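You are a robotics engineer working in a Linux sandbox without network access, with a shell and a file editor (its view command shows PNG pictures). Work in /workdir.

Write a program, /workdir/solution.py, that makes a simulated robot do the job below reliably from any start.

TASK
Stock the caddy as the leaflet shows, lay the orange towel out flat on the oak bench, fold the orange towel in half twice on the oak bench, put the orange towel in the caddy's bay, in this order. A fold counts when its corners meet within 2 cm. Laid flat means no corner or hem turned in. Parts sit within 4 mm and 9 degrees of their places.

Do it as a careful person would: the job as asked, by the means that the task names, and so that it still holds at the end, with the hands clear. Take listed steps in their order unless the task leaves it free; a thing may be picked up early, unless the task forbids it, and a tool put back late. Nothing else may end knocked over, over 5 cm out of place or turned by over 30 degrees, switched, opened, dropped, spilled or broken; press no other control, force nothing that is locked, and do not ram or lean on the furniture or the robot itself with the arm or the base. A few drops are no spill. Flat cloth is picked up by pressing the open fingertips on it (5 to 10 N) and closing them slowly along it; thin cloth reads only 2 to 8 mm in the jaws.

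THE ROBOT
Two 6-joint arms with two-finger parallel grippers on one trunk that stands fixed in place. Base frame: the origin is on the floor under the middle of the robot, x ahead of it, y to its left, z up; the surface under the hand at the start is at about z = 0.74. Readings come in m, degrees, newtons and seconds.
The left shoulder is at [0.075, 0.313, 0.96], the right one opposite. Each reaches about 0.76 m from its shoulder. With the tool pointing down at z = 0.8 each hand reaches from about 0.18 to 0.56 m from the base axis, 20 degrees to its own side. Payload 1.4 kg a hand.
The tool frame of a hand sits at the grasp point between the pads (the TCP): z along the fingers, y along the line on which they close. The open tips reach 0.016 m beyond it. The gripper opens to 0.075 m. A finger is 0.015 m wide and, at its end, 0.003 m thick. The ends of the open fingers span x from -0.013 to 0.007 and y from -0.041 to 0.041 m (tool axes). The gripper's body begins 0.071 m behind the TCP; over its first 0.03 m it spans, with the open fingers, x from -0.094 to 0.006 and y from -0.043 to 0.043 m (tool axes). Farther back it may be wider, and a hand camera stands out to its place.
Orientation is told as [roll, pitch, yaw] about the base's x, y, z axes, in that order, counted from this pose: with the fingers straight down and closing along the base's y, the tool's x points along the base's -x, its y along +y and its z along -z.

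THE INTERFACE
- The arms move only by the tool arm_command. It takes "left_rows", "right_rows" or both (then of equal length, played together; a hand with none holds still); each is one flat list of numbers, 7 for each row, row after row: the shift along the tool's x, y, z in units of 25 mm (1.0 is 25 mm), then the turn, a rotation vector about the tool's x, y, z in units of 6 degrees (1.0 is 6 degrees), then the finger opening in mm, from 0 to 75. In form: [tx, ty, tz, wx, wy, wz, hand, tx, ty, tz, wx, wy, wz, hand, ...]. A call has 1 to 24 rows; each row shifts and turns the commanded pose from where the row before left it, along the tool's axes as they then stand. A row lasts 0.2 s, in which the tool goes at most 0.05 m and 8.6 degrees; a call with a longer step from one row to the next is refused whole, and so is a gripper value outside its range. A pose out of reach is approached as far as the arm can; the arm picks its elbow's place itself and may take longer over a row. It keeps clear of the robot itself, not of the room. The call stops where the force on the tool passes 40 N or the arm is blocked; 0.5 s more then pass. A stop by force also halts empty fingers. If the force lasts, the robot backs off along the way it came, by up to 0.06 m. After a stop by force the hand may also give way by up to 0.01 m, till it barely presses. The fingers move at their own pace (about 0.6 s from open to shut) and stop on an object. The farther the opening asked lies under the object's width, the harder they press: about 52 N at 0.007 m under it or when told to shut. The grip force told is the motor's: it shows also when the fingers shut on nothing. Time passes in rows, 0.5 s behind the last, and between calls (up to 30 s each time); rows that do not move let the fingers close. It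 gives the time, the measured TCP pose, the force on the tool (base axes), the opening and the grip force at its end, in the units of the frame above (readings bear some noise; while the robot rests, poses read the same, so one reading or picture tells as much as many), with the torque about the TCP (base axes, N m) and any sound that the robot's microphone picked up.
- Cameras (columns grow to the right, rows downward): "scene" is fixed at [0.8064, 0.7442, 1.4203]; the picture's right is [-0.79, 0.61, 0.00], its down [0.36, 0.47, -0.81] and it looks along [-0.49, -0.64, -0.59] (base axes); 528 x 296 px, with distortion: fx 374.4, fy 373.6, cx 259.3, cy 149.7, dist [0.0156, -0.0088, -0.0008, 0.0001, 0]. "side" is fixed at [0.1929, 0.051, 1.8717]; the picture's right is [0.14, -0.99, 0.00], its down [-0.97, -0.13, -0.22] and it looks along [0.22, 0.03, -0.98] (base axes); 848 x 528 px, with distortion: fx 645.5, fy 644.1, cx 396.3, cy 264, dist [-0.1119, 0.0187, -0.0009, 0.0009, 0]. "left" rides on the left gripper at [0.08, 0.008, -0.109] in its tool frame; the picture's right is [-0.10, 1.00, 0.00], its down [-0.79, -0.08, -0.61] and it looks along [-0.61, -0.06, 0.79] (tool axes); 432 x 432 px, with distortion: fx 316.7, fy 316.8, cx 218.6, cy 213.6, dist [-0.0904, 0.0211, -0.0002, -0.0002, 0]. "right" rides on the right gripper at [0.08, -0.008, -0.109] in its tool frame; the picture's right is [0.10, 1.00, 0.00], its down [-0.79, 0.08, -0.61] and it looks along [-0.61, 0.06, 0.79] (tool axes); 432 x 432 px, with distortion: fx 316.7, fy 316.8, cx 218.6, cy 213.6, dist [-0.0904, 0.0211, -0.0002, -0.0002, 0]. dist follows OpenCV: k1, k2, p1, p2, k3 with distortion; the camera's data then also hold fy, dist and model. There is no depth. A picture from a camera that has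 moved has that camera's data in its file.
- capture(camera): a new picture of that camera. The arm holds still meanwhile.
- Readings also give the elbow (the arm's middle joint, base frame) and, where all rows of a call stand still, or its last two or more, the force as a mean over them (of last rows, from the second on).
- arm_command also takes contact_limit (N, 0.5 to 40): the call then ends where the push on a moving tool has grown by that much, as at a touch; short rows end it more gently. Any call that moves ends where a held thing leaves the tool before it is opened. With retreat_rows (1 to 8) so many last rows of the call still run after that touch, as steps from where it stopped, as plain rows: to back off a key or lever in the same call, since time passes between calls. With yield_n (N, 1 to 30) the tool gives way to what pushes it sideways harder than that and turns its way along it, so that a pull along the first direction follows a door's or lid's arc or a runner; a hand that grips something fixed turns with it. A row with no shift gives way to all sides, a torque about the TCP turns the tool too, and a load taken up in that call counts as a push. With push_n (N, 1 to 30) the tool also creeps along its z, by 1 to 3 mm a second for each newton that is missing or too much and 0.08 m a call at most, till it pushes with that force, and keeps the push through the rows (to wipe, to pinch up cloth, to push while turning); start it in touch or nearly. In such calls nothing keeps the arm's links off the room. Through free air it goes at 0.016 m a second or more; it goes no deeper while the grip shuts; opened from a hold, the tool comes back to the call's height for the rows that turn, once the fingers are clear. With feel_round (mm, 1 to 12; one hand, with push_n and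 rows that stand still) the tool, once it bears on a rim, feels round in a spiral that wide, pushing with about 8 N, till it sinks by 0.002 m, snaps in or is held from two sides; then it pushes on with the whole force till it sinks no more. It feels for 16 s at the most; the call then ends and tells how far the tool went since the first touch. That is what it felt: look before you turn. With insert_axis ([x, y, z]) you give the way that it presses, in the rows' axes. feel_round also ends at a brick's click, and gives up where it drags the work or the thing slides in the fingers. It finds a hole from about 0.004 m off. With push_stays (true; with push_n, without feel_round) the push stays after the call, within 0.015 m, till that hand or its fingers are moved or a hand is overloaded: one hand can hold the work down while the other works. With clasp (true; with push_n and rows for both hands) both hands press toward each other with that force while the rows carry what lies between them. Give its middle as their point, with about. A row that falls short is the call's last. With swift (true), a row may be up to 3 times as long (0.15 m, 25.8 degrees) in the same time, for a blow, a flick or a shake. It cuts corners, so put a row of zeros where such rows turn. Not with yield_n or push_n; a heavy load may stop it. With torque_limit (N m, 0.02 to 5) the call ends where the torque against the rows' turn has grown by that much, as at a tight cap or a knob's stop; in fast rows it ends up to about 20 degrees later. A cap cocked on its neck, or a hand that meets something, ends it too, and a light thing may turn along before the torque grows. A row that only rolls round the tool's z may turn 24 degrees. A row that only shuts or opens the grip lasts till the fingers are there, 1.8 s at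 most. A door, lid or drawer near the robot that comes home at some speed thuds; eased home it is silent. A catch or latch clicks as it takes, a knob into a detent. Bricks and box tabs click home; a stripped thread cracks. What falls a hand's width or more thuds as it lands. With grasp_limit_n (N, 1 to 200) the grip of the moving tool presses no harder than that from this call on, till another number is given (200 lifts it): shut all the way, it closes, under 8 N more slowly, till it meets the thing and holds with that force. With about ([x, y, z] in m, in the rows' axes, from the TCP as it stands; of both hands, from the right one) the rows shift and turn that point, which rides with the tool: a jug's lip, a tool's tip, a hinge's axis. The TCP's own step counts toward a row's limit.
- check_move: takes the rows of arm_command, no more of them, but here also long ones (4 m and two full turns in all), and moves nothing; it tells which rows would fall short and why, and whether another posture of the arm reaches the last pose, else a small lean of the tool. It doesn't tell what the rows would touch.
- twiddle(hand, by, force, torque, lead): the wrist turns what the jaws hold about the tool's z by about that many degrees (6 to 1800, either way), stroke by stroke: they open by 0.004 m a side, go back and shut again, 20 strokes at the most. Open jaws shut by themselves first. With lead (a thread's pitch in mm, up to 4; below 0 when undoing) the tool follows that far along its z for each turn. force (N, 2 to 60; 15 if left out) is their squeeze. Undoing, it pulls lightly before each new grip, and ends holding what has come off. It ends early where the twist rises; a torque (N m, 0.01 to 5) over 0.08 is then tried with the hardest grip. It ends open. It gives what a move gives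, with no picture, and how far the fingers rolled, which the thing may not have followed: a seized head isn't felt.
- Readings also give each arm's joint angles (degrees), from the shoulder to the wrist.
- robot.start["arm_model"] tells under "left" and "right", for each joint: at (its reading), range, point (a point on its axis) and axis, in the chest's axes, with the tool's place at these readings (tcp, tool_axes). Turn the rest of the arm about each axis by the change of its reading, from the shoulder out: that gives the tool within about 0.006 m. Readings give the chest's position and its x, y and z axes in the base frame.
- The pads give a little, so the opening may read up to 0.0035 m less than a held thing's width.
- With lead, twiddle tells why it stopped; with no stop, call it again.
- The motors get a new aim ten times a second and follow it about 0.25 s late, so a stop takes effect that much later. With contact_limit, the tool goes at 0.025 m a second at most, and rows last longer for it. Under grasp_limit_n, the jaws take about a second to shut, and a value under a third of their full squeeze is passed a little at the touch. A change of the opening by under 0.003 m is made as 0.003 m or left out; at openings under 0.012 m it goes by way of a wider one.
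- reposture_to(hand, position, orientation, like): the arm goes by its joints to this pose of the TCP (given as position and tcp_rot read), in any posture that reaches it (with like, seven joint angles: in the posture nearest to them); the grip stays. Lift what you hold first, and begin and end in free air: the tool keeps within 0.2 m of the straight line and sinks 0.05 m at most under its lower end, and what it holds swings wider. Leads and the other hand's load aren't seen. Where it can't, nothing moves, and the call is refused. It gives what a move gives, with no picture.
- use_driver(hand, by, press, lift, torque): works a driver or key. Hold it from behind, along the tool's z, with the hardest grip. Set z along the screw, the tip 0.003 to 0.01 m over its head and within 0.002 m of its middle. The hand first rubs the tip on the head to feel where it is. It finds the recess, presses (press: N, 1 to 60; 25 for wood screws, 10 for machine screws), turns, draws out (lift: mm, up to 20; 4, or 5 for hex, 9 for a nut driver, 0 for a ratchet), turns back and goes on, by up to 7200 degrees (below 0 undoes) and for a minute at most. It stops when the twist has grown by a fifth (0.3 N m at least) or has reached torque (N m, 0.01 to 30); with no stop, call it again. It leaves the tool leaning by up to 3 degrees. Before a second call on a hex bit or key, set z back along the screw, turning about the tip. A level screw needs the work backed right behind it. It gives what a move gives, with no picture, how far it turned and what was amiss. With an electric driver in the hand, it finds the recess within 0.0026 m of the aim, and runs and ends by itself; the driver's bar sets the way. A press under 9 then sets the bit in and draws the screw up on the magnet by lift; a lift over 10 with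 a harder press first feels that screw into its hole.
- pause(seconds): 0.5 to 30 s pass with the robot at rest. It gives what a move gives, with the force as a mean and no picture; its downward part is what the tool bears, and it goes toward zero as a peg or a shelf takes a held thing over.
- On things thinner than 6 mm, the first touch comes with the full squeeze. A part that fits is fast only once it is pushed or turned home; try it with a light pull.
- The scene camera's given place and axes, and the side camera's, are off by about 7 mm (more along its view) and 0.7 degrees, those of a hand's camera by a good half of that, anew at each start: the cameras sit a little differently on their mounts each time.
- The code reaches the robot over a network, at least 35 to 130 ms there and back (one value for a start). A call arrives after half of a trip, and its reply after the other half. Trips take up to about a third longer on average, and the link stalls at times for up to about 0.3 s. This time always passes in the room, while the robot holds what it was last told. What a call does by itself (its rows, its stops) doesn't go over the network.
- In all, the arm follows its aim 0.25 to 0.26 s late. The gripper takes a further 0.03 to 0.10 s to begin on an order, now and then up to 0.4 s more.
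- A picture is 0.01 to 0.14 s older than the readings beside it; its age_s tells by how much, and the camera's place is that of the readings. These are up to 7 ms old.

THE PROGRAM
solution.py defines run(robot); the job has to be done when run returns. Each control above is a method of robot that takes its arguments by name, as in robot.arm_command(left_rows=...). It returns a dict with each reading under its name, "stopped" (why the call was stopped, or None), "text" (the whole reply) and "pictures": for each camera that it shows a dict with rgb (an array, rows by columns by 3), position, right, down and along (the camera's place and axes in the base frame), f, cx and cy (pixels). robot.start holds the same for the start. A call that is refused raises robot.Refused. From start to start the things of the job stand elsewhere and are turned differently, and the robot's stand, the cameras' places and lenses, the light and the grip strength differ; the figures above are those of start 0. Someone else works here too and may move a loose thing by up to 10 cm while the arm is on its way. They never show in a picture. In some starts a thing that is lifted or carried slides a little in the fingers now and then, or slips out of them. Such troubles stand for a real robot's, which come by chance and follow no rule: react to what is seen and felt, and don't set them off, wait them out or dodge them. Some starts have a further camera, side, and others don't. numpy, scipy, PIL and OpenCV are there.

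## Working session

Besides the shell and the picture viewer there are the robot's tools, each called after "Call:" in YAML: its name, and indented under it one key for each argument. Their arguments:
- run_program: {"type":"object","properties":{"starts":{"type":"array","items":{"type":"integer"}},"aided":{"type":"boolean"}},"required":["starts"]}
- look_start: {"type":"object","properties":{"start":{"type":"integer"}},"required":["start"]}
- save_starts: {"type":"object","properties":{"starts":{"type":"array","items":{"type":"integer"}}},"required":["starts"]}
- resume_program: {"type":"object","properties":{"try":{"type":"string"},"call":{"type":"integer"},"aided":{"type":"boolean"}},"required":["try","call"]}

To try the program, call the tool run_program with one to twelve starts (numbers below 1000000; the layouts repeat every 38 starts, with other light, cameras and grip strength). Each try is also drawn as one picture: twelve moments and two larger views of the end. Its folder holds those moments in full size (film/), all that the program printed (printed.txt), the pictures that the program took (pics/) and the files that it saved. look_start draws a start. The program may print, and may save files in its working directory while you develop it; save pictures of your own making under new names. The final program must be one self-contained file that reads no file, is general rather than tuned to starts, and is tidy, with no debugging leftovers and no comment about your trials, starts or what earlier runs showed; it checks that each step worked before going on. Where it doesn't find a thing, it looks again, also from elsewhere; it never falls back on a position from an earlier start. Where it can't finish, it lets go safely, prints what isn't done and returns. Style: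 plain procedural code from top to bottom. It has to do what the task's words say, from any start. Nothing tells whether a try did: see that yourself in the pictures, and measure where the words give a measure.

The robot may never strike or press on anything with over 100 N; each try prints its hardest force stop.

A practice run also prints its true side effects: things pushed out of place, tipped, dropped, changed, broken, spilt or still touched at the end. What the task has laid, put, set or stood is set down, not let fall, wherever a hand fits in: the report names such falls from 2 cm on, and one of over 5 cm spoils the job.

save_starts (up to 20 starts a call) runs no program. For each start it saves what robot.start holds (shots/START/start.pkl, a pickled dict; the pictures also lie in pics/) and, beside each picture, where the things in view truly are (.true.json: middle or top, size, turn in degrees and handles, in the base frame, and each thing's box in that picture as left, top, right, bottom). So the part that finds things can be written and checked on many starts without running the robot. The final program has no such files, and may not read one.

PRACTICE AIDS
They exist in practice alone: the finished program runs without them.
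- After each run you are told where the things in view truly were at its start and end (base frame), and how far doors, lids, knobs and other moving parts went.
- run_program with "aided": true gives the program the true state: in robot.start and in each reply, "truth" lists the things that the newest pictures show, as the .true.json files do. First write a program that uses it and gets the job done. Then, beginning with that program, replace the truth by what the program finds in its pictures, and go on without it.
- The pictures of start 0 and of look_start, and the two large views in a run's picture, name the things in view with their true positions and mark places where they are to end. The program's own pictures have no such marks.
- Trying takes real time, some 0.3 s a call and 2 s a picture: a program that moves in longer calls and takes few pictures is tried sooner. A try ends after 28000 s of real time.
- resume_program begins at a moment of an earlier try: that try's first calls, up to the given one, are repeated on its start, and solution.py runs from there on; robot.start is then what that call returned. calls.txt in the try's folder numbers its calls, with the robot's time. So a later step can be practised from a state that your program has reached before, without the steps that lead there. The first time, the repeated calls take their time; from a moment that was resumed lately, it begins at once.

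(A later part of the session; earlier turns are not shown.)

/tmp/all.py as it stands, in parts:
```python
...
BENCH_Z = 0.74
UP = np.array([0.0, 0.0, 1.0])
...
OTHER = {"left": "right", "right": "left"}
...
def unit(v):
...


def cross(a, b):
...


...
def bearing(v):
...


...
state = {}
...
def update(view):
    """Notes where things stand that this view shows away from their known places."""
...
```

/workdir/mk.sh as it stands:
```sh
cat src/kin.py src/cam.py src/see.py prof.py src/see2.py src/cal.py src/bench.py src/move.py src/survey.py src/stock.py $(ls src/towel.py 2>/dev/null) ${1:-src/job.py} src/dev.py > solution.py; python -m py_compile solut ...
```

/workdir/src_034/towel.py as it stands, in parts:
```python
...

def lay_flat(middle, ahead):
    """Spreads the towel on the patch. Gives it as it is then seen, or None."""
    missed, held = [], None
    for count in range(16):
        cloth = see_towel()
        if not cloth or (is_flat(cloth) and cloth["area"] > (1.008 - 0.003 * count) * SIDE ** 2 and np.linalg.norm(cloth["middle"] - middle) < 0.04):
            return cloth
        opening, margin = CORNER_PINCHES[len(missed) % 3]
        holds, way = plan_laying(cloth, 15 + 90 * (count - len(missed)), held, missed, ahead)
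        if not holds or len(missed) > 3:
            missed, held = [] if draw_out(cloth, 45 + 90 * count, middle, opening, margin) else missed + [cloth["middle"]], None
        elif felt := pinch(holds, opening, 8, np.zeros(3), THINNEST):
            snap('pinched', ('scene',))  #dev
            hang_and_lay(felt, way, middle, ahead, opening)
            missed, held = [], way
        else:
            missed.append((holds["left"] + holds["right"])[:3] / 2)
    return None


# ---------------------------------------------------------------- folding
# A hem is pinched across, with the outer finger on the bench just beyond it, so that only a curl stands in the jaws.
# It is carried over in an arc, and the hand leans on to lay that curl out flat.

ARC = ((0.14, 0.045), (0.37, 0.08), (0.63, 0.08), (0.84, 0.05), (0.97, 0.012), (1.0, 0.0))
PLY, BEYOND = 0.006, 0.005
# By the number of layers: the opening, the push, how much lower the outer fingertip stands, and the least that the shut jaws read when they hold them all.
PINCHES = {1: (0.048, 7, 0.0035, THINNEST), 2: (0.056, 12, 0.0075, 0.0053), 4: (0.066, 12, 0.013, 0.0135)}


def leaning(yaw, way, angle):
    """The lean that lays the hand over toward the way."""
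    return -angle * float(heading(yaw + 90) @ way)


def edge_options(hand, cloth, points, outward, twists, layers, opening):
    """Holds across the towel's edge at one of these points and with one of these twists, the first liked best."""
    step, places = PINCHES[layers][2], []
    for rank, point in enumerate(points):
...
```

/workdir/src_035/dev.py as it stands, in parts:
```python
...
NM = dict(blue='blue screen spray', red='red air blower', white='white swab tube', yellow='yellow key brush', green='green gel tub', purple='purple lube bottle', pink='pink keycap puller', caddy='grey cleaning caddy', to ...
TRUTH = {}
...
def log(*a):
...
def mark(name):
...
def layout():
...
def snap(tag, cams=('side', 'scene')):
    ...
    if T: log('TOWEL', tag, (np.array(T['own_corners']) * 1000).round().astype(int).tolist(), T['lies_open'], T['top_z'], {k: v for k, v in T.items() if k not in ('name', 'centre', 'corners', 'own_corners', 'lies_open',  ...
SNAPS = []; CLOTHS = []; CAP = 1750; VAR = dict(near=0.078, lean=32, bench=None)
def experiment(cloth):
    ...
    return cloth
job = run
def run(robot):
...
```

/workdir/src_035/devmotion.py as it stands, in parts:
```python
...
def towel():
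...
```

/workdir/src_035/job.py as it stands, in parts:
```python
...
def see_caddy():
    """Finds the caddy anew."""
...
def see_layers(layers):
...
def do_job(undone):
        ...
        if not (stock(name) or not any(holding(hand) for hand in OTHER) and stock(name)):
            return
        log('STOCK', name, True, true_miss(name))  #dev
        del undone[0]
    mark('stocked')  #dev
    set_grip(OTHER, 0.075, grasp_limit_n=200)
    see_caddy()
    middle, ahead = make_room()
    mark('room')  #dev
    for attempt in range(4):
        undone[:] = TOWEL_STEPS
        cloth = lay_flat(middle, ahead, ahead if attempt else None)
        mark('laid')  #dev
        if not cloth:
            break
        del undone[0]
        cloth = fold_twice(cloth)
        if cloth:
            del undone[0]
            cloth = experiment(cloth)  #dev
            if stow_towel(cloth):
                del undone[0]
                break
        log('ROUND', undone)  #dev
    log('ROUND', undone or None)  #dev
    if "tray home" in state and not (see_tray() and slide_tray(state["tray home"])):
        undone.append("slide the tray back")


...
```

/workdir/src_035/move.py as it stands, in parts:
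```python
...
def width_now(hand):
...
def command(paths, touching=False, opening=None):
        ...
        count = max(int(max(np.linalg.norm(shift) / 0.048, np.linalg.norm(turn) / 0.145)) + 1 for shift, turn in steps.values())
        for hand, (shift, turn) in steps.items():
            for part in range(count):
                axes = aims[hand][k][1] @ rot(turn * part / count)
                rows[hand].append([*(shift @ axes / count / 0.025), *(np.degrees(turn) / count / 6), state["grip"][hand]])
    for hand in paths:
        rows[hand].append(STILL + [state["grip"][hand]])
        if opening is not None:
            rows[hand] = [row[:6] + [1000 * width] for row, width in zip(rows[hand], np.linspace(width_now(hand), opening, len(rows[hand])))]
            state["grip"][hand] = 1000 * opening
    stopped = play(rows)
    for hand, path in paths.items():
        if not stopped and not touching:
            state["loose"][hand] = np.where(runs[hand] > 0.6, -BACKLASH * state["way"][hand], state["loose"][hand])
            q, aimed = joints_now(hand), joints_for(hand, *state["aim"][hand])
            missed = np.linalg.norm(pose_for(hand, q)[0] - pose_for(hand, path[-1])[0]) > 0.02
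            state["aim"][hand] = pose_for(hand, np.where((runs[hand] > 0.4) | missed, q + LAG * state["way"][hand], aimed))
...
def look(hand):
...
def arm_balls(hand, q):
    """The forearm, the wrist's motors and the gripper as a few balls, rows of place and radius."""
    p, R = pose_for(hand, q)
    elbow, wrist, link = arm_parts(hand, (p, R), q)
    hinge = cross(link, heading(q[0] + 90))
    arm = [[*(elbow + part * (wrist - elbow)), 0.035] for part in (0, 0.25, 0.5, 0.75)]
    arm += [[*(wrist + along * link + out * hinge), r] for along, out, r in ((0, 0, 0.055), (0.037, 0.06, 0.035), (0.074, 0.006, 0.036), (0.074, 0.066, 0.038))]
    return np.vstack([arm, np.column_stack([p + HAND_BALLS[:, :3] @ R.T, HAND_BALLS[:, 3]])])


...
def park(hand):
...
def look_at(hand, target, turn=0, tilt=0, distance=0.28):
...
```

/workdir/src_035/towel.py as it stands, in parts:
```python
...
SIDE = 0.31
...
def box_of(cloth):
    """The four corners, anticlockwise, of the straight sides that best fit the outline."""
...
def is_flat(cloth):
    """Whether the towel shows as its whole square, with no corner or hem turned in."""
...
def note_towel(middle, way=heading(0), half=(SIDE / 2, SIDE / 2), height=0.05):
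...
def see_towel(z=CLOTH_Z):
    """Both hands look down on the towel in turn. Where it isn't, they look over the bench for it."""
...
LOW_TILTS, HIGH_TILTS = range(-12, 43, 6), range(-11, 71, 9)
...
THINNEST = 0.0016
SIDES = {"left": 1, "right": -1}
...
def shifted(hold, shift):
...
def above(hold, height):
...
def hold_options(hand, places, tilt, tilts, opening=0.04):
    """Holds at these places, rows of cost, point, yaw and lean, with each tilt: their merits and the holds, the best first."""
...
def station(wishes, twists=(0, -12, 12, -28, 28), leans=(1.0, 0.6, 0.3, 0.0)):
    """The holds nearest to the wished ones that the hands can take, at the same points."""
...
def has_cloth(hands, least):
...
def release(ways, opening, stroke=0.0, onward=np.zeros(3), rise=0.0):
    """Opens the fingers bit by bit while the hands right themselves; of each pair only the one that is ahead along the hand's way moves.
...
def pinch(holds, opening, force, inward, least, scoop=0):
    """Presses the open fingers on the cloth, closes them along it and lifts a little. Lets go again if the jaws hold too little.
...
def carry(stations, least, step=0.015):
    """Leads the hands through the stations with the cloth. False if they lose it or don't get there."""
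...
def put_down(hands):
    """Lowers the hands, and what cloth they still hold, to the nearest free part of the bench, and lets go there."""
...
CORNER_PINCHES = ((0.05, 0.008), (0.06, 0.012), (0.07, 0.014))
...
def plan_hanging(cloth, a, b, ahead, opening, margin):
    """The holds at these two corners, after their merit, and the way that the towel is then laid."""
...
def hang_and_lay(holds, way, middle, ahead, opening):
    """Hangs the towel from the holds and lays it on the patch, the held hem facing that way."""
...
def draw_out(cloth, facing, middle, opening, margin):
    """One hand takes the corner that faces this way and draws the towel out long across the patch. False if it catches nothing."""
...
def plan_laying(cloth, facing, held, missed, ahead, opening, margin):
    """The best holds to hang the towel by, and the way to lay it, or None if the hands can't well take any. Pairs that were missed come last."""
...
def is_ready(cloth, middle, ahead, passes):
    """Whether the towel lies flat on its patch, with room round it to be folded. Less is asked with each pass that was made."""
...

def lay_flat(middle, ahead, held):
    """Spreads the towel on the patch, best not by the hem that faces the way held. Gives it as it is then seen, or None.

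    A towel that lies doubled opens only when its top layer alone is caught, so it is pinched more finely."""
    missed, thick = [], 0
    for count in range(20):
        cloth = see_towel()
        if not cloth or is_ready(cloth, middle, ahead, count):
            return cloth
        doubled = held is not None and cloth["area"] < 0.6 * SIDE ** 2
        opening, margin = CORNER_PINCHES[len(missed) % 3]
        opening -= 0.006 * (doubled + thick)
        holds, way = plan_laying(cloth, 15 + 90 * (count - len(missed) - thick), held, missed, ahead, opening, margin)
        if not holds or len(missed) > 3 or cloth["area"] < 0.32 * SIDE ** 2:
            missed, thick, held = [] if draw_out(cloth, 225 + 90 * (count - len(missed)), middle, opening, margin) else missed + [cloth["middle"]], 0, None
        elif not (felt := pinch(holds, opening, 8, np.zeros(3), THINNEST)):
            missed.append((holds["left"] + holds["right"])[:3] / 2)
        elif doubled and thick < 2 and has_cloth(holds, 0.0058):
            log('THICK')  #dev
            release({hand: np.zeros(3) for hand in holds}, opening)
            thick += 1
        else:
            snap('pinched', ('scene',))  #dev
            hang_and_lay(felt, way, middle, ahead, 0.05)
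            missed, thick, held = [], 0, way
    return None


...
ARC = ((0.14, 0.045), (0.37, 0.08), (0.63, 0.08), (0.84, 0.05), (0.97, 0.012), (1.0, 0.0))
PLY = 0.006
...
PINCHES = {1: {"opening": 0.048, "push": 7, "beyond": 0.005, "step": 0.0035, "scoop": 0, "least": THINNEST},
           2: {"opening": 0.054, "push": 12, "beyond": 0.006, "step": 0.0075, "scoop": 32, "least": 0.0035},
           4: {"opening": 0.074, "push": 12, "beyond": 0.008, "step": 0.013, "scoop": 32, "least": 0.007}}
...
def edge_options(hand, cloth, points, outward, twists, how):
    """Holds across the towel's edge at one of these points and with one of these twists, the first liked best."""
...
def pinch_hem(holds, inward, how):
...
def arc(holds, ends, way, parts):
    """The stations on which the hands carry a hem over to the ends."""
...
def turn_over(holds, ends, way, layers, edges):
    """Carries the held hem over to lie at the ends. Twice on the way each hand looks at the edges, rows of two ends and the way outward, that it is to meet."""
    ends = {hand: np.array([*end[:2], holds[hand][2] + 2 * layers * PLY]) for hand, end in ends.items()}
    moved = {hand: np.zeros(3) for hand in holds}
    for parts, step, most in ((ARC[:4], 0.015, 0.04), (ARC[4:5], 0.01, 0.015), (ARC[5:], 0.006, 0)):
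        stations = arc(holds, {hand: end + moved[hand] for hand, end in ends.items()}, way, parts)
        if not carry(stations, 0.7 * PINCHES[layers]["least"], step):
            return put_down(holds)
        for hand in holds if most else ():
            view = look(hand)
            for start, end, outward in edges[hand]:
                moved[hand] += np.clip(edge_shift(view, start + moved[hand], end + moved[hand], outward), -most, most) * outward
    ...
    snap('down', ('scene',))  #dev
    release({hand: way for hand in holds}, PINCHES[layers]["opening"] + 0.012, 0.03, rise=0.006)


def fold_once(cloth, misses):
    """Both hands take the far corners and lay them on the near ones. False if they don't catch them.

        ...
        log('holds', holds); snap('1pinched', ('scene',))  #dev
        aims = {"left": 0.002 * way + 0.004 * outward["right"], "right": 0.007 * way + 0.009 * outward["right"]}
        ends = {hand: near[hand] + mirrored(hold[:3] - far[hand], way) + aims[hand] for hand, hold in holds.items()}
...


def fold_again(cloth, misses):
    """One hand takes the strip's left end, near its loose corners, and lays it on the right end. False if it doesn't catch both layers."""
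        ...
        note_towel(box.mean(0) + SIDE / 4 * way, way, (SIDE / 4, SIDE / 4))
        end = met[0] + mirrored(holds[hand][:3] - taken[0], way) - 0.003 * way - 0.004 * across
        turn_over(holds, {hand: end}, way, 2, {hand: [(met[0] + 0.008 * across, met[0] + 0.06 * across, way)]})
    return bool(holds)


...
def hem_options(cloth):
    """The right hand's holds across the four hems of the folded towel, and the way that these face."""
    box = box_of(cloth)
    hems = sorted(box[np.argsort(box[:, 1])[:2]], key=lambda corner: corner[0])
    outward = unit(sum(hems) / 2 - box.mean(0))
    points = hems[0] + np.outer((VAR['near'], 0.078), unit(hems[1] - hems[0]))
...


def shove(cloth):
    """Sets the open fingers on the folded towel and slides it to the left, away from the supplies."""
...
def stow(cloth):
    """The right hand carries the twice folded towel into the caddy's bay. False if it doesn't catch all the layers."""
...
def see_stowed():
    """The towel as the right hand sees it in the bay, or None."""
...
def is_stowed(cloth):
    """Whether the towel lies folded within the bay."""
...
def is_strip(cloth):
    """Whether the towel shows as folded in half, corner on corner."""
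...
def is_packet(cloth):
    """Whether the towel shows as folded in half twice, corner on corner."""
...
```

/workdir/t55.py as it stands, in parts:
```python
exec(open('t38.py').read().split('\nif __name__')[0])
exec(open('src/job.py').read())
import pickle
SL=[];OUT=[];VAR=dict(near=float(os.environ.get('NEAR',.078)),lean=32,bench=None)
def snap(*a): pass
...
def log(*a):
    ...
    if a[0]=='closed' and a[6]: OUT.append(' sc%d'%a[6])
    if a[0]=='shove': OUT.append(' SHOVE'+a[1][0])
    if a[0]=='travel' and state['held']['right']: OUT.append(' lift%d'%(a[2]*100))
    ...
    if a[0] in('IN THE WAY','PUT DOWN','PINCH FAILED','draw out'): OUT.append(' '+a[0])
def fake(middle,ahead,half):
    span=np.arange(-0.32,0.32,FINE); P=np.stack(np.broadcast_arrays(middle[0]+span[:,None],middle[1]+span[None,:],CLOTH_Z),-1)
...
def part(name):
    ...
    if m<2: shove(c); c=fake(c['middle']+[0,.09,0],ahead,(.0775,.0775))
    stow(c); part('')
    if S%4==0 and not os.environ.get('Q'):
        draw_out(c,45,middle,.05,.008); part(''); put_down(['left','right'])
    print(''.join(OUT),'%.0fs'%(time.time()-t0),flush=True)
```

```bash
cd /workdir; python - <<'E'
import re
def sub(f,a,b,n=1):
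    s=open(f).read(); assert s.count(a)==n,(f,a,s.count(a)); open(f,'w').write(s.replace(a,b))
sub('src/move.py',"np.linspace(width_now(hand), opening, len(rows[hand])))]","np.linspace(np.clip(width_now(hand), 0, 0.075), opening, len(rows[hand])))]")
sub('src/move.py',"[*(elbow + part * (wrist - elbow)), 0.035]","[*(elbow + part * (wrist - elbow)), 0.05]")
T='src/towel.py'
sub(T,'''"step": 0.0075, "scoop": 32, "least": 0.0035},''','''"step": 0.0075, "scoop": 0, "least": 0.0035},''')
sub(T,'''aims = {"left": 0.002 * way + 0.004 * outward["right"], "right": 0.007 * way + 0.009 * outward["right"]}''','''aims = {"left": 0.004 * way + 0.007 * outward["right"], "right": 0.010 * way + 0.014 * outward["right"]}''')
sub(T,'''- 0.003 * way - 0.004 * across
        turn_over(holds, {hand: end}, way, 2, {hand: [(met[0] + 0.008 * across, met[0] + 0.06 * across, way)]})
    return bool(holds)
''','''- 0.003 * way - 0.002 * across
        turn_over(holds, {hand: end}, way, 2, {hand: [(met[0] + 0.008 * across, met[0] + 0.06 * across, way), (met[0] - 0.006 * way, met[0] - 0.036 * way, -across)]})
    return bool(holds)


def unfold(cloth, misses):
    """One hand takes the upper half of the twice folded towel by its hems and turns it back. False if it doesn't catch just these two."""
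    box = box_of(cloth)
    taken, fold = (part[np.argsort(part[:, 0])] for part in np.split(box[np.argsort(box[:, 1])], 2))
    way, plans = unit(fold.mean(0) - taken.mean(0)), []
    how = dict(PINCHES[4], opening=0.056 + 0.004 * misses, beyond=0.004, step=0.008, scoop=0, least=0.0055)
    for hand in OTHER:
        merit, hold = edge_options(hand, cloth, taken[0] + np.outer((0.06, 0.078), unit(taken[1] - taken[0])), -way, (0, -12, 12), how)[0]
        end = hold[:3] + (SIDE - 2 * how["opening"] + 0.01) * way
        plans.append((min(merit, hold_options(hand, [(0, end + 0.015 * UP, hold[3], 0)], 10, LOW_TILTS)[0][0]), hand, above(hold, 0.005), end))
    log('unfold', [(round(p[0], 1), p[1], p[2].round(3)) for p in plans])  #dev
    _, hand, hold, end = max(plans, key=lambda plan: plan[0])
    park(OTHER[hand])
    holds = pinch_hem({hand: hold}, way, how)
    if holds and has_cloth(holds, 0.0115):
        log('THICK')  #dev
        release({hand: -way}, how["opening"])
        return False
    if holds:
        snap('upinched', ('scene',))  #dev
        note_towel(fold.mean(0), way, (SIDE / 2, SIDE / 4))
        if carry(arc(holds, {hand: np.array([*end[:2], holds[hand][2] + 2 * PLY])}, way, ARC), THINNEST):
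            release({hand: way}, 0.066, 0.04)
        else:
            put_down(holds)
    return bool(holds)
''')
sub(T,'''release({hand: way for hand in holds}, PINCHES[layers]["opening"] + 0.012, 0.03, rise=0.006)''','''release({hand: way for hand in holds}, PINCHES[layers]["opening"] + 0.012, 0.03, rise=0.006 * (layers == 1))''')
sub(T,'''def lay_flat(middle, ahead, held):
    """Spreads the towel on the patch, best not by the hem that faces the way held. Gives it as it is then seen, or None.

    A towel that lies doubled opens only when its top layer alone is caught, so it is pinched more finely."""
    missed, thick = [], 0
    for count in range(20):
        cloth = see_towel()
        if not cloth or is_ready(cloth, middle, ahead, count):
            return cloth
        doubled = held is not None and cloth["area"] < 0.6 * SIDE ** 2
        opening, margin = CORNER_PINCHES[len(missed) % 3]
        opening -= 0.006 * (doubled + thick)
        holds, way = plan_laying(cloth, 15 + 90 * (count - len(missed) - thick), held, missed, ahead, opening, margin)
        if not holds or len(missed) > 3 or cloth["area"] < 0.32 * SIDE ** 2:
            missed, thick, held = [] if draw_out(cloth, 225 + 90 * (count - len(missed)), middle, opening, margin) else missed + [cloth["middle"]], 0, None
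        elif not (felt := pinch(holds, opening, 8, np.zeros(3), THINNEST)):
            missed.append((holds["left"] + holds["right"])[:3] / 2)
        elif doubled and thick < 2 and has_cloth(holds, 0.0058):
            log('THICK')  #dev
            release({hand: np.zeros(3) for hand in holds}, opening)
            thick += 1
        else:
            snap('pinched', ('scene',))  #dev
            hang_and_lay(felt, way, middle, ahead, 0.05)
            missed, thick, held = [], 0, way
    return None
''','''def lay_flat(middle, ahead):
    """Spreads the towel on the patch. Gives it as it is then seen, or None."""
    missed, held = [], None
    for count in range(20):
        cloth = see_towel()
        if not cloth or is_ready(cloth, middle, ahead, count):
            return cloth
        opening, margin = CORNER_PINCHES[len(missed) % 3]
        holds, way = plan_laying(cloth, 15 + 90 * (count - len(missed)), held, missed, ahead, opening, margin)
        if not holds or len(missed) > 3 or cloth["area"] < 0.32 * SIDE ** 2:
            missed, held = [] if draw_out(cloth, 225 + 90 * (count - len(missed)), middle, opening, margin) else missed + [cloth["middle"]], None
        elif felt := pinch(holds, opening, 8, np.zeros(3), THINNEST):
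            snap('pinched', ('scene',))  #dev
            hang_and_lay(felt, way, middle, ahead, 0.05)
            missed, held = [], way
        else:
            missed.append((holds["left"] + holds["right"])[:3] / 2)
    return None


def open_strip(cloth, middle, ahead):
    """Hangs the once folded towel by the near corners of its top layer alone, and lays it on the patch."""
    box, opening = box_of(cloth), 0.04
    first = int(np.argmin(box[:, 0] + np.roll(box[:, 0], -1)))
    for _ in range(4):
        merit, holds, way = plan_hanging(cloth, box[first], box[(first + 1) % 4], ahead, opening, 0.016)
        log('open strip', opening, round(merit, 1), holds)  #dev
        if merit < -5:
            return
        felt = pinch(holds, opening, 7, np.zeros(3), THINNEST)
        if felt and max(width_now(hand) for hand in holds) < 0.0058:
            snap('pinched', ('scene',))  #dev
            return hang_and_lay(felt, way, middle, ahead, 0.05)
        if felt:
            log('THICK')  #dev
            release({hand: np.zeros(3) for hand in holds}, opening)
        opening += -0.005 if felt else 0.004
''')
sub(T,'''    hems = sorted(box[np.argsort(box[:, 1])[:2]], key=lambda corner: corner[0])
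''','''    hems = sorted(box[np.argsort({'hems': box[:, 1], 'crease': -box[:, 0], 'spine': -box[:, 1]}[VAR['side']])[:2]], key=lambda corner: corner[0] + corner[1])
''')
s=open('src/dev.py').read()
a=s.index("SNAPS = []"); b=s.index("job = run")
s=s[:a]+'''SNAPS = []; CLOTHS = []; CAP = 1750; VAR = dict(near=0.078, lean=0, bench=None, side='crease')
def late(by): return state['reply']['time'] > CAP - by
def close_looks(cloth, strip=False):
    box = box_of(cloth)
    for hand in ('left', 'right') if strip else ('right',):
        park(OTHER[hand]); state['grip'][hand] = 75.0
        corner = box[np.argmin(box @ [1, -SIDES[hand], 0])]
        for turn, tilt in ((0, -22), (0, 20)) if strip else ((0, -22), (-45, 22), (0, 30), (45, 22)):
            if look_at(hand, corner + 0.012 * unit(box.mean(0) - corner), turn, tilt, 0.21): log('CLOSE', hand, int(strip), turn, tilt, box[:, :2].round(4).tolist())
def straddle(cloth, d):
    box = box_of(cloth); corner = box[np.argmin(box @ [1, 1, 0])]; inward = unit(box.mean(0) - corner)
    merit, hold = hold_options('right', [(0, np.array([*(corner + d * inward)[:2], BENCH_Z]), bearing(inward), 0)], 12, LOW_TILTS, 0.075)[0]
    log('straddle', merit, hold.round(3), (-inward).round(2))
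    if not pinch({'right': hold}, 0.075, 7, np.zeros(3), 0.003): return
    snap('3pinched', ('scene',)); look('right')
    way = [station({'right': shifted(hold, a * inward + h * UP)}, (0,)) for a, h in ((0.015, 0.03), (0.06, 0.1), (0.12, 0.17), (0.17, 0.24))]
    carry(way, -1); snap('3up', ('scene',)); look('right')
    carry([station({'right': shifted(hold, a * inward + h * UP)}, (0,)) for a, h in ((0.19, 0.22), (0.185, 0.18), (0.125, 0.12), (0.06, 0.06), (0.015, 0.02), (0, 0.004))], -1, 0.01)
    snap('3down', ('scene',)); look('right')
    release({'right': np.zeros(3)}, 0.075)
def true_spread():
    C = np.array(TRUTH[NM['towel']]['own_corners'])[:, :2]
    return np.linalg.norm(C[:, None] - C, axis=2).max()
def set_variant(v):
    VAR.update(side='spine' if v == 'D' else 'crease'); PINCHES[4]['scoop'] = 0 if v == 'B' else 32
def experiment(middle, ahead):
    order = list(('ABCADB', 'BADCAB', 'CABABD', 'ADCBAC')[layout() % 4] * 5)
    while True:
        cloth = lay_flat(middle, ahead); mark('laid')
        for misses in range(4):
            cloth = see_layers(2 if fold_once(cloth, misses) else 1)
            if not is_flat(cloth): break
        close_looks(cloth, True); mark('fold1')
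        for again in range(2):
            if not is_strip(cloth): break
            for misses in range(4):
                cloth = see_layers(4 if fold_again(cloth, misses) else 2)
                if not is_strip(cloth): break
            is_packet(cloth); mark('fold2')
            if cloth['area'] > 0.33 * SIDE ** 2: break
            close_looks(cloth)
            for k in range(3):
                if true_spread() > 0.045 or cloth['area'] > 0.33 * SIDE ** 2: break
                v = order.pop(0); set_variant('A' if late(170) else v)
                if hem_options(cloth)[0][0][0] < 1 and cloth['middle'][1] < 0.02:
                    log('TEST shove'); shove(cloth); cloth = see_layers(4)
                if late(170):
                    log('TEST real A'); see_caddy(); stow(cloth); cloth = see_stowed(); snap('end', ('scene',)); is_stowed(cloth); close_looks(cloth); return
                log('TEST bench', v); VAR['bench'] = np.array([*box_of(cloth).mean(0)[:2], BENCH_Z]); park('left')
                straddle(cloth, 0.022) if v == 'C' else stow(cloth)
                VAR['bench'] = None
                cloth = see_layers(4); is_packet(cloth)
                if k != 1: close_looks(cloth)
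            for misses in range(3):
                if cloth['area'] > 0.33 * SIDE ** 2: break
                cloth = see_layers(2 if unfold(cloth, misses) else 4)
        if 0.4 < cloth['area'] / SIDE ** 2 < 0.6: open_strip(cloth, middle, ahead)
'''+s[b:]
open('src/dev.py','w').write(s)
J='src/job.py'
sub(J,"    mark('room')  #dev\n","    mark('room')  #dev\n    return experiment(middle, ahead)  #dev\n")
sub(J,"            cloth = experiment(cloth)  #dev\n","")
sub(J,"lay_flat(middle, ahead, ahead if attempt else None)","lay_flat(middle, ahead)")
s=open('t55.py').read()
s=s.replace("lean=32,bench=None)","lean=0,bench=None,side=os.environ.get('SIDE','crease'))")
s=s.replace("    stow(c); part('')\n","    stow(c); part('')\n    if os.environ.get('X'):\n        c=fake(middle-.0775*ahead-.0775*cross(UP,ahead),ahead,(.0775,.0775)); VAR['bench']=c['middle']; stow(c); part(''); VAR['bench']=None; straddle(c,.022); part(' str'); R.shut=.008; unfold(c,0); part(' unf'); R.shut=.004; open_strip(fake(middle-.0775*ahead,ahead,(.0775,.155)),middle,ahead); part(' open')\n")
s=s.replace("def fake(","D=open('src/dev.py').read(); exec(D[D.index('def straddle'):D.index('def true_spread')])\ndef fake(")
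s=s.replace("    if a[0]=='shove':","    if a[0]=='straddle': OUT.append(' straddle %d t%d'%(a[1],a[2][4]))\n    if a[0]=='open strip': OUT.append(' os %d'%a[2])\n    if a[0]=='unfold': OUT.append(' uf '+'/'.join('%d'%round(p[0]) for p in a[1]))\n    if a[0]=='shove':")
open('t55.py','w').write(s)
E
sh mk.sh; (X=1 Q=1 OMP_NUM_THREADS=1 python t55.py 0 1 2 3 8 9 > /tmp/a.txt 2>&1 &  X=1 Q=1 OMP_NUM_THREADS=1 python t55.py 13 16 18 20 22 24 37 > /tmp/b.txt 2>&1; wait); cat /tmp/a.txt /tmp/b.txt
```

```text
 0 f0.22 (0.418  0.09   0) r45T 325 f2 4/-80/4 hem4 stow 10 yaw90 t12/12 l0 way-9[12, 12, 12, 12, 12, 12] sc24/1 stow 9 yaw90 t6/6 l0 way0[6, 6, 6, 6, 6, 6] sc16/6 straddle 6 t12 str/5 uf 4/4 unf/6 os 4 open/3 10s
 1 f0.17 (0.390  0.05   0) r45T 274 f2 4/-6/4 hem6 stow 11 yaw90 t12/12 l0 way-92[12, 12, 12, 12, 12, 12] sc32/6 stow 12 yaw90 t12/12 l0 way0[12, 12, 12, 12, 12, 12] sc32/6 straddle 5 t0 str/5 uf 6/6 unf/6 os 4 open/5 9s
 2 f0.22 (0.425  0.05   0) r45T 318 f2 5/2/4 hem6 stow 11 yaw90 t12/12 l0 way-79[12, 12, 12, 12, 12, 12] sc32/6 stow 12 yaw90 t12/12 l0 way0[12, 12, 12, 12, 12, 12] sc32/6 straddle 6 t12 str/6 uf 6/6 unf/6 os 5 open/5 8s
 3 f0.17 (0.390  0.05   0) r42T 274 f2 4/-6/4 hem6 stow 12 yaw90 t12/12 l0 way9[12, 12, 12, 12, 12, 12] sc32/6 stow 12 yaw90 t12/12 l0 way0[12, 12, 12, 12, 12, 12] sc32/6 straddle 5 t0 str/5 uf 6/6 unf/6 os 4 open/5 9s
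 8 f0.17 (0.425  0.05   0) r45T 325 f2 5/2/4 hem6 stow 11 yaw90 t12/12 l0 way-95[12, 12, 12, 12, 12, 12] sc32/6 stow 12 yaw90 t12/12 l0 way0[12, 12, 12, 12, 12, 12] sc32/6 straddle 6 t12 str/6 uf 6/6 unf/6 os 5 open/5 8s
 9 f0.32 (0.490  0.05   0) r46T 324 f2 4/4/4 hem5 stow 8 yaw90 t36/36 l0 way-91[36, 36, 36, 36, 36, 36] sc32/-48 stow 11 yaw90 t36/36 l0 way0[36, 36, 36, 36, 36, 36] sc32/6 straddle 6 t12 str/5 uf 6/5 unf/6 os 5 open/4 8s
13 f0.17 (0.390  0.07   0) r54T 274 f2 5/-13/4 hem6 stow 10 yaw90 t18/18 l0 way-105[30, 30, 24, 18, 18, 18] sc32/0 stow 12 yaw90 t12/12 l0 way0[12, 12, 12, 12, 12, 12] sc32/6 straddle 5 t0 str/5 uf 6/6 unf/6 os 4 open/5 12s
16 f0.22 (0.425  0.05   0) r50T 324 f2 5/2/4 hem6 stow 11 yaw90 t12/12 l0 way-103[12, 12, 12, 12, 12, 12] sc32/6 stow 12 yaw90 t12/12 l0 way0[12, 12, 12, 12, 12, 12] sc32/6 straddle 6 t12 str/6 uf 6/6 unf/6 os 5 open/5 9s
18 f0.27 (0.441  0.03   0) r38 324 f2 4/4/4 hem6 stow 9 yaw90 t18/18 l0 way-76[18, 18, 18, 18, 18, 18] sc32/0 stow 12 yaw90 t12/12 l0 way0[12, 12, 12, 12, 12, 12] sc32/6 straddle 6 t12 str/6 uf 6/6 unf/4 os 5 open/5 9s
20 f0.32 (0.499  0.09  -6) r42T 323 f2 5/-93/6 hem-6 SHOVEl stow 9 yaw83 t42/42 l0 way-13[42, 42, 42, 42, 42, 42] TRr-52 sc24/3 stow -1 yaw83 t18/12 l0 way-5[18, 18, 18, 18, 12, 12] TRr-5/6 straddle 6 t12 str/5 uf 6/-49 unf/6 os 5 open/4 13s
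22 f0.27 (0.448  0.13   0) r46T 325 f2 5/-93/5 hem2 SHOVEl stow 9 yaw90 t42/42 l0 way-1[36, 36, 36, 36, 42, 42] TRr-58 sc24/3 stow 8 yaw90 t18/18 l0 way0[18, 18, 18, 18, 18, 18] sc16/6 straddle 6 t12 str/5 uf 6/-13 unf/6 os 5 open/4 12s
24 f0.22 (0.406  0.08   6) r41T 323 f2 4/-3/4 hem5 stow 11 yaw96 t6/6 l0 way-1[6, 6, 6, 6, 6, 6] sc24/0 stow 11 yaw96 t6/6 l0 way5[6, 6, 6, 6, 6, 6] sc24/6 straddle 5 t0 str/5 uf 4/4 unf/6 os 5 open/4 11s
37 f0.32 (0.490  0.05   0) r48T 324 f2 4/4/4 hem5 stow 8 yaw90 t36/36 l0 way-73[36, 36, 36, 36, 36, 36] sc32/-44 stow 11 yaw90 t36/36 l0 way0[36, 36, 36, 36, 36, 36] sc32/6 straddle 6 t12 str/5 uf 6/5 unf/6 os 5 open/4 8s
```

```bash
cd /workdir && sh mk.sh && python -c "import solution" && wc -l src/*.py && cat src/dev.py && cat src/job.py
```

```text
    81 src/bench.py
   175 src/cal.py
    43 src/cam.py
   114 src/dev.py
    56 src/devmore.py
    63 src/devmotion.py
   116 src/job.py
    96 src/kin.py
   349 src/move.py
    54 src/see.py
   231 src/see2.py
   414 src/stock.py
   202 src/survey.py
   872 src/towel.py
  2866 total


import pickle, time, traceback
LOG = []
NM = dict(blue='blue screen spray', red='red air blower', white='white swab tube', yellow='yellow key brush', green='green gel tub', purple='purple lube bottle', pink='pink keycap puller', caddy='grey cleaning caddy', towel='orange towel', tray='beige supplies tray')
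TRUTH = {}
np.set_printoptions(suppress=True, legacy='1.25', linewidth=300)
def log(*a):
    with open('log.txt', 'a') as f: print('%d' % state.get('reply', {}).get('time', 0), '#%d' % len(LOG), *a, file=f)
def extra():
    return ' | '.join(l[:260] for l in state['reply']['text'].split('\n') if not l.startswith(('left_', 'right_', 'time', 'chest', 'left joint', 'right joint', 'stopped')) and l.strip() and 'truth' not in l[:20])
def keep(view, reply):
    for t in reply.get('truth') or []:
        o = TRUTH.get(t['name'])
        if o and 'centre' in t and 'centre' in o and np.linalg.norm(np.subtract(t['centre'], o['centre'])) > 0.008 and t['name'] != NM.get(state.get('busy')):
            log('MOVED', t['name'], o['centre'], t['centre'], t.get('tilt'))
        TRUTH[t['name']] = t
    LOG.append(dict({k: view[k] for k in ('K', 'dist', 't', 'R', 'hand', 'joints', 'opening', 'tool')}, png=cv2.imencode('.png', view['rgb'])[1], truth=reply.get('truth'),
                    held=state['held'][view['hand']], things={n: {k: v for k, v in t.items()} for n, t in state['things'].items()}, unknowns=dict(state['unknowns'])))
def truth_of(t):
    T = TRUTH.get(NM[t['name']])
    o = 'm%.2f n%d ' % (t['match'], len(t['edges'][0])) if 'match' in t else ''
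    if not T: return o + str(np.round(t['at'], 3))
    c = t['at'] + (t['axes'][:, 2] * HEIGHTS[t['name']] / 2 if t['name'] in HEIGHTS else -0.014 * UP)
    return o + 'err' + str(np.round((c - T['centre']) * 1000, 1)) + ' tilt %s' % T.get('tilt')
def true_miss(name):
    T, C = TRUTH.get(NM[name]), TRUTH.get(NM['caddy'])
    if not T or not C: return ''
    h = np.array(C['centre']) + rot(UP * np.radians(C['yaw'])) @ [RINGS[name][0], RINGS[name][1], 0.014 + HEIGHTS[name] / 2]
    return 'miss' + str(np.round((T['centre'] - h) * 1000, 1)) + ' tilt %s' % T.get('tilt')
def save():
    pickle.dump(dict(log=LOG, snaps=SNAPS, cloths=CLOTHS, state={k: v for k, v in state.items() if k not in ('robot', 'reply')}), open('log.pkl', 'wb'))
def mark(name):
    state['reply'] = state['robot'].arm_command(left_rows=STILL + [state['grip']['left']])
    log('MARK', name, state['reply']['time'])
    pickle.dump({k: v for k, v in state.items() if k not in ('robot',)} | dict(reply={k: v for k, v in state['reply'].items() if k != 'pictures'}), open(name + '.pkl', 'wb'))
LAYOUTS = {0: [0.407, -0.29], 1: [0.46, -0.345], 2: [0.507, -0.415], 3: [0.332, -0.326], 4: [0.535, -0.339], 5: [0.473, -0.293], 6: [0.451, -0.374], 7: [0.446, -0.377], 8: [0.414, -0.446], 9: [0.554, -0.425], 10: [0.499, -0.39], 11: [0.321, -0.293], 12: [0.472, -0.315], 13: [0.524, -0.368], 14: [0.444, -0.334], 15: [0.419, -0.312], 16: [0.461, -0.405], 17: [0.462, -0.335], 18: [0.511, -0.36], 19: [0.46, -0.437], 20: [0.478, -0.295], 21: [0.419, -0.318], 22: [0.439, -0.261], 23: [0.428, -0.438], 24: [0.416, -0.301], 25: [0.391, -0.383], 26: [0.465, -0.442], 27: [0.451, -0.306], 28: [0.369, -0.373], 29: [0.449, -0.355], 30: [0.365, -0.455], 31: [0.466, -0.382], 32: [0.475, -0.305], 33: [0.497, -0.355], 34: [0.469, -0.28], 35: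 [0.455, -0.198], 36: [0.455, -0.452], 37: [0.543, -0.425]}
def layout():
    c = state['things']['caddy']['at'][:2]
    return min(LAYOUTS, key=lambda i: np.linalg.norm(c - LAYOUTS[i]))
def snap(tag, cams=('side', 'scene')):
    if tag == 'seen' and state['reply']['time'] > CAP: raise TimeoutError('cap')
    for c in cams:
        r = state['robot'].capture(camera=c)
        for t in r.get('truth') or []: TRUTH[t['name']] = t
        SNAPS.append((tag, c, cv2.imencode('.png', r['pictures'][c]['rgb'])[1]))
    T = TRUTH.get(NM['towel'])
    if T: log('TOWEL', tag, (np.array(T['own_corners']) * 1000).round().astype(int).tolist(), T['lies_open'], T['top_z'], {k: v for k, v in T.items() if k not in ('name', 'centre', 'corners', 'own_corners', 'lies_open', 'top_z', 'box')} or '')
SNAPS = []; CLOTHS = []; CAP = 1750; VAR = dict(near=0.078, lean=0, bench=None, side='crease')
def late(by): return state['reply']['time'] > CAP - by
def close_looks(cloth, strip=False):
    box = box_of(cloth)
    for hand in ('left', 'right') if strip else ('right',):
        park(OTHER[hand]); state['grip'][hand] = 75.0
        corner = box[np.argmin(box @ [1, -SIDES[hand], 0])]
        for turn, tilt in ((0, -22), (0, 20)) if strip else ((0, -22), (-45, 22), (0, 30), (45, 22)):
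            if look_at(hand, corner + 0.012 * unit(box.mean(0) - corner), turn, tilt, 0.21): log('CLOSE', hand, int(strip), turn, tilt, box[:, :2].round(4).tolist())
def straddle(cloth, d):
    box = box_of(cloth); corner = box[np.argmin(box @ [1, 1, 0])]; inward = unit(box.mean(0) - corner)
    merit, hold = hold_options('right', [(0, np.array([*(corner + d * inward)[:2], BENCH_Z]), bearing(inward), 0)], 12, LOW_TILTS, 0.075)[0]
    log('straddle', merit, hold.round(3), (-inward).round(2))
    if not pinch({'right': hold}, 0.075, 7, np.zeros(3), 0.003): return
    snap('3pinched', ('scene',)); look('right')
    way = [station({'right': shifted(hold, a * inward + h * UP)}, (0,)) for a, h in ((0.015, 0.03), (0.06, 0.1), (0.12, 0.17), (0.17, 0.24))]
    carry(way, -1); snap('3up', ('scene',)); look('right')
    carry([station({'right': shifted(hold, a * inward + h * UP)}, (0,)) for a, h in ((0.19, 0.22), (0.185, 0.18), (0.125, 0.12), (0.06, 0.06), (0.015, 0.02), (0, 0.004))], -1, 0.01)
    snap('3down', ('scene',)); look('right')
    release({'right': np.zeros(3)}, 0.075)
def true_spread():
    C = np.array(TRUTH[NM['towel']]['own_corners'])[:, :2]
    return np.linalg.norm(C[:, None] - C, axis=2).max()
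def set_variant(v):
    VAR.update(side='spine' if v == 'D' else 'crease'); PINCHES[4]['scoop'] = 0 if v == 'B' else 32
def experiment(middle, ahead):
    order = list(('ABCADB', 'BADCAB', 'CABABD', 'ADCBAC')[layout() % 4] * 5)
    while True:
        cloth = lay_flat(middle, ahead); mark('laid')
        for misses in range(4):
            cloth = see_layers(2 if fold_once(cloth, misses) else 1)
            if not is_flat(cloth): break
        close_looks(cloth, True); mark('fold1')
        for again in range(2):
            if not is_strip(cloth): break
            for misses in range(4):
                cloth = see_layers(4 if fold_again(cloth, misses) else 2)
                if not is_strip(cloth): break
            is_packet(cloth); mark('fold2')
            if cloth['area'] > 0.33 * SIDE ** 2: break
            close_looks(cloth)
            for k in range(3):
                if true_spread() > 0.045 or cloth['area'] > 0.33 * SIDE ** 2: break
                v = order.pop(0); set_variant('A' if late(170) else v)
                if hem_options(cloth)[0][0][0] < 1 and cloth['middle'][1] < 0.02:
                    log('TEST shove'); shove(cloth); cloth = see_layers(4)
                if late(170):
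                    log('TEST real A'); see_caddy(); stow(cloth); cloth = see_stowed(); snap('end', ('scene',)); is_stowed(cloth); close_looks(cloth); return
                log('TEST bench', v); VAR['bench'] = np.array([*box_of(cloth).mean(0)[:2], BENCH_Z]); park('left')
                straddle(cloth, 0.022) if v == 'C' else stow(cloth)
                VAR['bench'] = None
                cloth = see_layers(4); is_packet(cloth)
                if k != 1: close_looks(cloth)
            for misses in range(3):
                if cloth['area'] > 0.33 * SIDE ** 2: break
                cloth = see_layers(2 if unfold(cloth, misses) else 4)
        if 0.4 < cloth['area'] / SIDE ** 2 < 0.6: open_strip(cloth, middle, ahead)
job = run
def run(robot):
    t0 = time.time()
    try:
        job(robot)
    except Exception:
        log(traceback.format_exc()); print('CRASH')
    log('END real', round(time.time() - t0), 'cpu', round(time.process_time()))
    save()


# ---------------------------------------------------------------- the job

def see_caddy():
    """Finds the caddy anew."""
    park("left")
    for turn, tilt in ((0, 10), (45, 10)):
        view = look_at("right", np.mean([hole_of(name) for name in SUPPLIES], axis=0), turn, tilt, 0.3)
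        seen = view and spot(view, "caddy")
        log('caddy', truth_of(seen) if seen else None)  #dev
        if seen:
            record(view, seen, 0.008)
            return True
    return look_for("caddy")


def see_layers(layers):
    return see_towel(BENCH_Z + layers * PLY / 1.5)


def fold_twice(cloth):
    """Folds the flat towel. Gives it as it is then seen, or None if a fold doesn't come right."""
    for fold, before, after, layers in ((fold_once, is_flat, is_strip, 1), (fold_again, is_strip, is_packet, 2)):
        for misses in range(4):
            cloth = see_layers(2 * layers if fold(cloth, misses) else layers)
            if not cloth or not before(cloth):
                break
        mark('fold%d' % layers)  #dev
        if not cloth or not after(cloth):
            return None
    return cloth


def stow_towel(cloth):
    """Puts the folded towel into the bay. False if it doesn't then lie there folded."""
    for attempt in range(5):
        see_caddy()
        if not attempt and hem_options(cloth)[0][0][0] < 2:
            shove(cloth)
        elif stow(cloth):
            cloth = see_stowed()
            snap('end', ('scene',))  #dev
            if cloth and is_stowed(cloth):
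                return True
        cloth = see_layers(4)
        if not cloth or not is_packet(cloth) or gap_to_box(state["things"]["caddy"], CADDY_HALF, CADDY_TOP, cloth["outline"]).min() < 0:
            break
    return False


def do_job(undone):
    """Does the steps in their order, and strikes each from the list when it is seen to be done."""
    if not survey():
        return
    log('survey', layout(), {n: truth_of(t) for n, t in state['things'].items() if n in PROFILES or n == 'caddy'}, state.get('front'))  #dev
    for name in SUPPLIES:
        state['busy'] = name  #dev
        if not (stock(name) or not any(holding(hand) for hand in OTHER) and stock(name)):
            return
        log('STOCK', name, True, true_miss(name))  #dev
        del undone[0]
    mark('stocked')  #dev
    set_grip(OTHER, 0.075, grasp_limit_n=200)
    see_caddy()
    middle, ahead = make_room()
    mark('room')  #dev
    return experiment(middle, ahead)  #dev
    for attempt in range(4):
        undone[:] = TOWEL_STEPS
        cloth = lay_flat(middle, ahead)
        mark('laid')  #dev
        if not cloth:
            break
        del undone[0]
        cloth = fold_twice(cloth)
        if cloth:
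            del undone[0]
            if stow_towel(cloth):
                del undone[0]
                break
        log('ROUND', undone)  #dev
    log('ROUND', undone or None)  #dev
    if "tray home" in state and not (see_tray() and slide_tray(state["tray home"])):
        undone.append("slide the tray back")


def let_go_safely():
    """Sets down what the hands still hold, and takes them away."""
    for hand in OTHER:
        if holding(hand):
            put_aside(hand)
        if holding(hand):
            lower(hand, level_at(foot_now(hand)))
            let_go(hand, UP)
    pinching = [hand for hand in OTHER if not state["held"][hand] and state["grip"][hand] == 0]
    if pinching:
        put_down(pinching)
    for hand in OTHER:
        park(hand)


TOWEL_STEPS = ["lay the towel flat", "fold the towel twice", "put the towel in the bay"]


def run(robot):
    undone = ["stock the %s supply" % name for name in SUPPLIES] + TOWEL_STEPS
    begin(robot)
    for part in (lambda: do_job(undone), let_go_safely):
        try:
            part()
        except Exception as error:
            log(traceback.format_exc())  #dev
            if isinstance(error, TimeoutError): return  #dev
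            print("stopped:", repr(error))
    print("not done: " + ", ".join(undone) if undone else "done")
```

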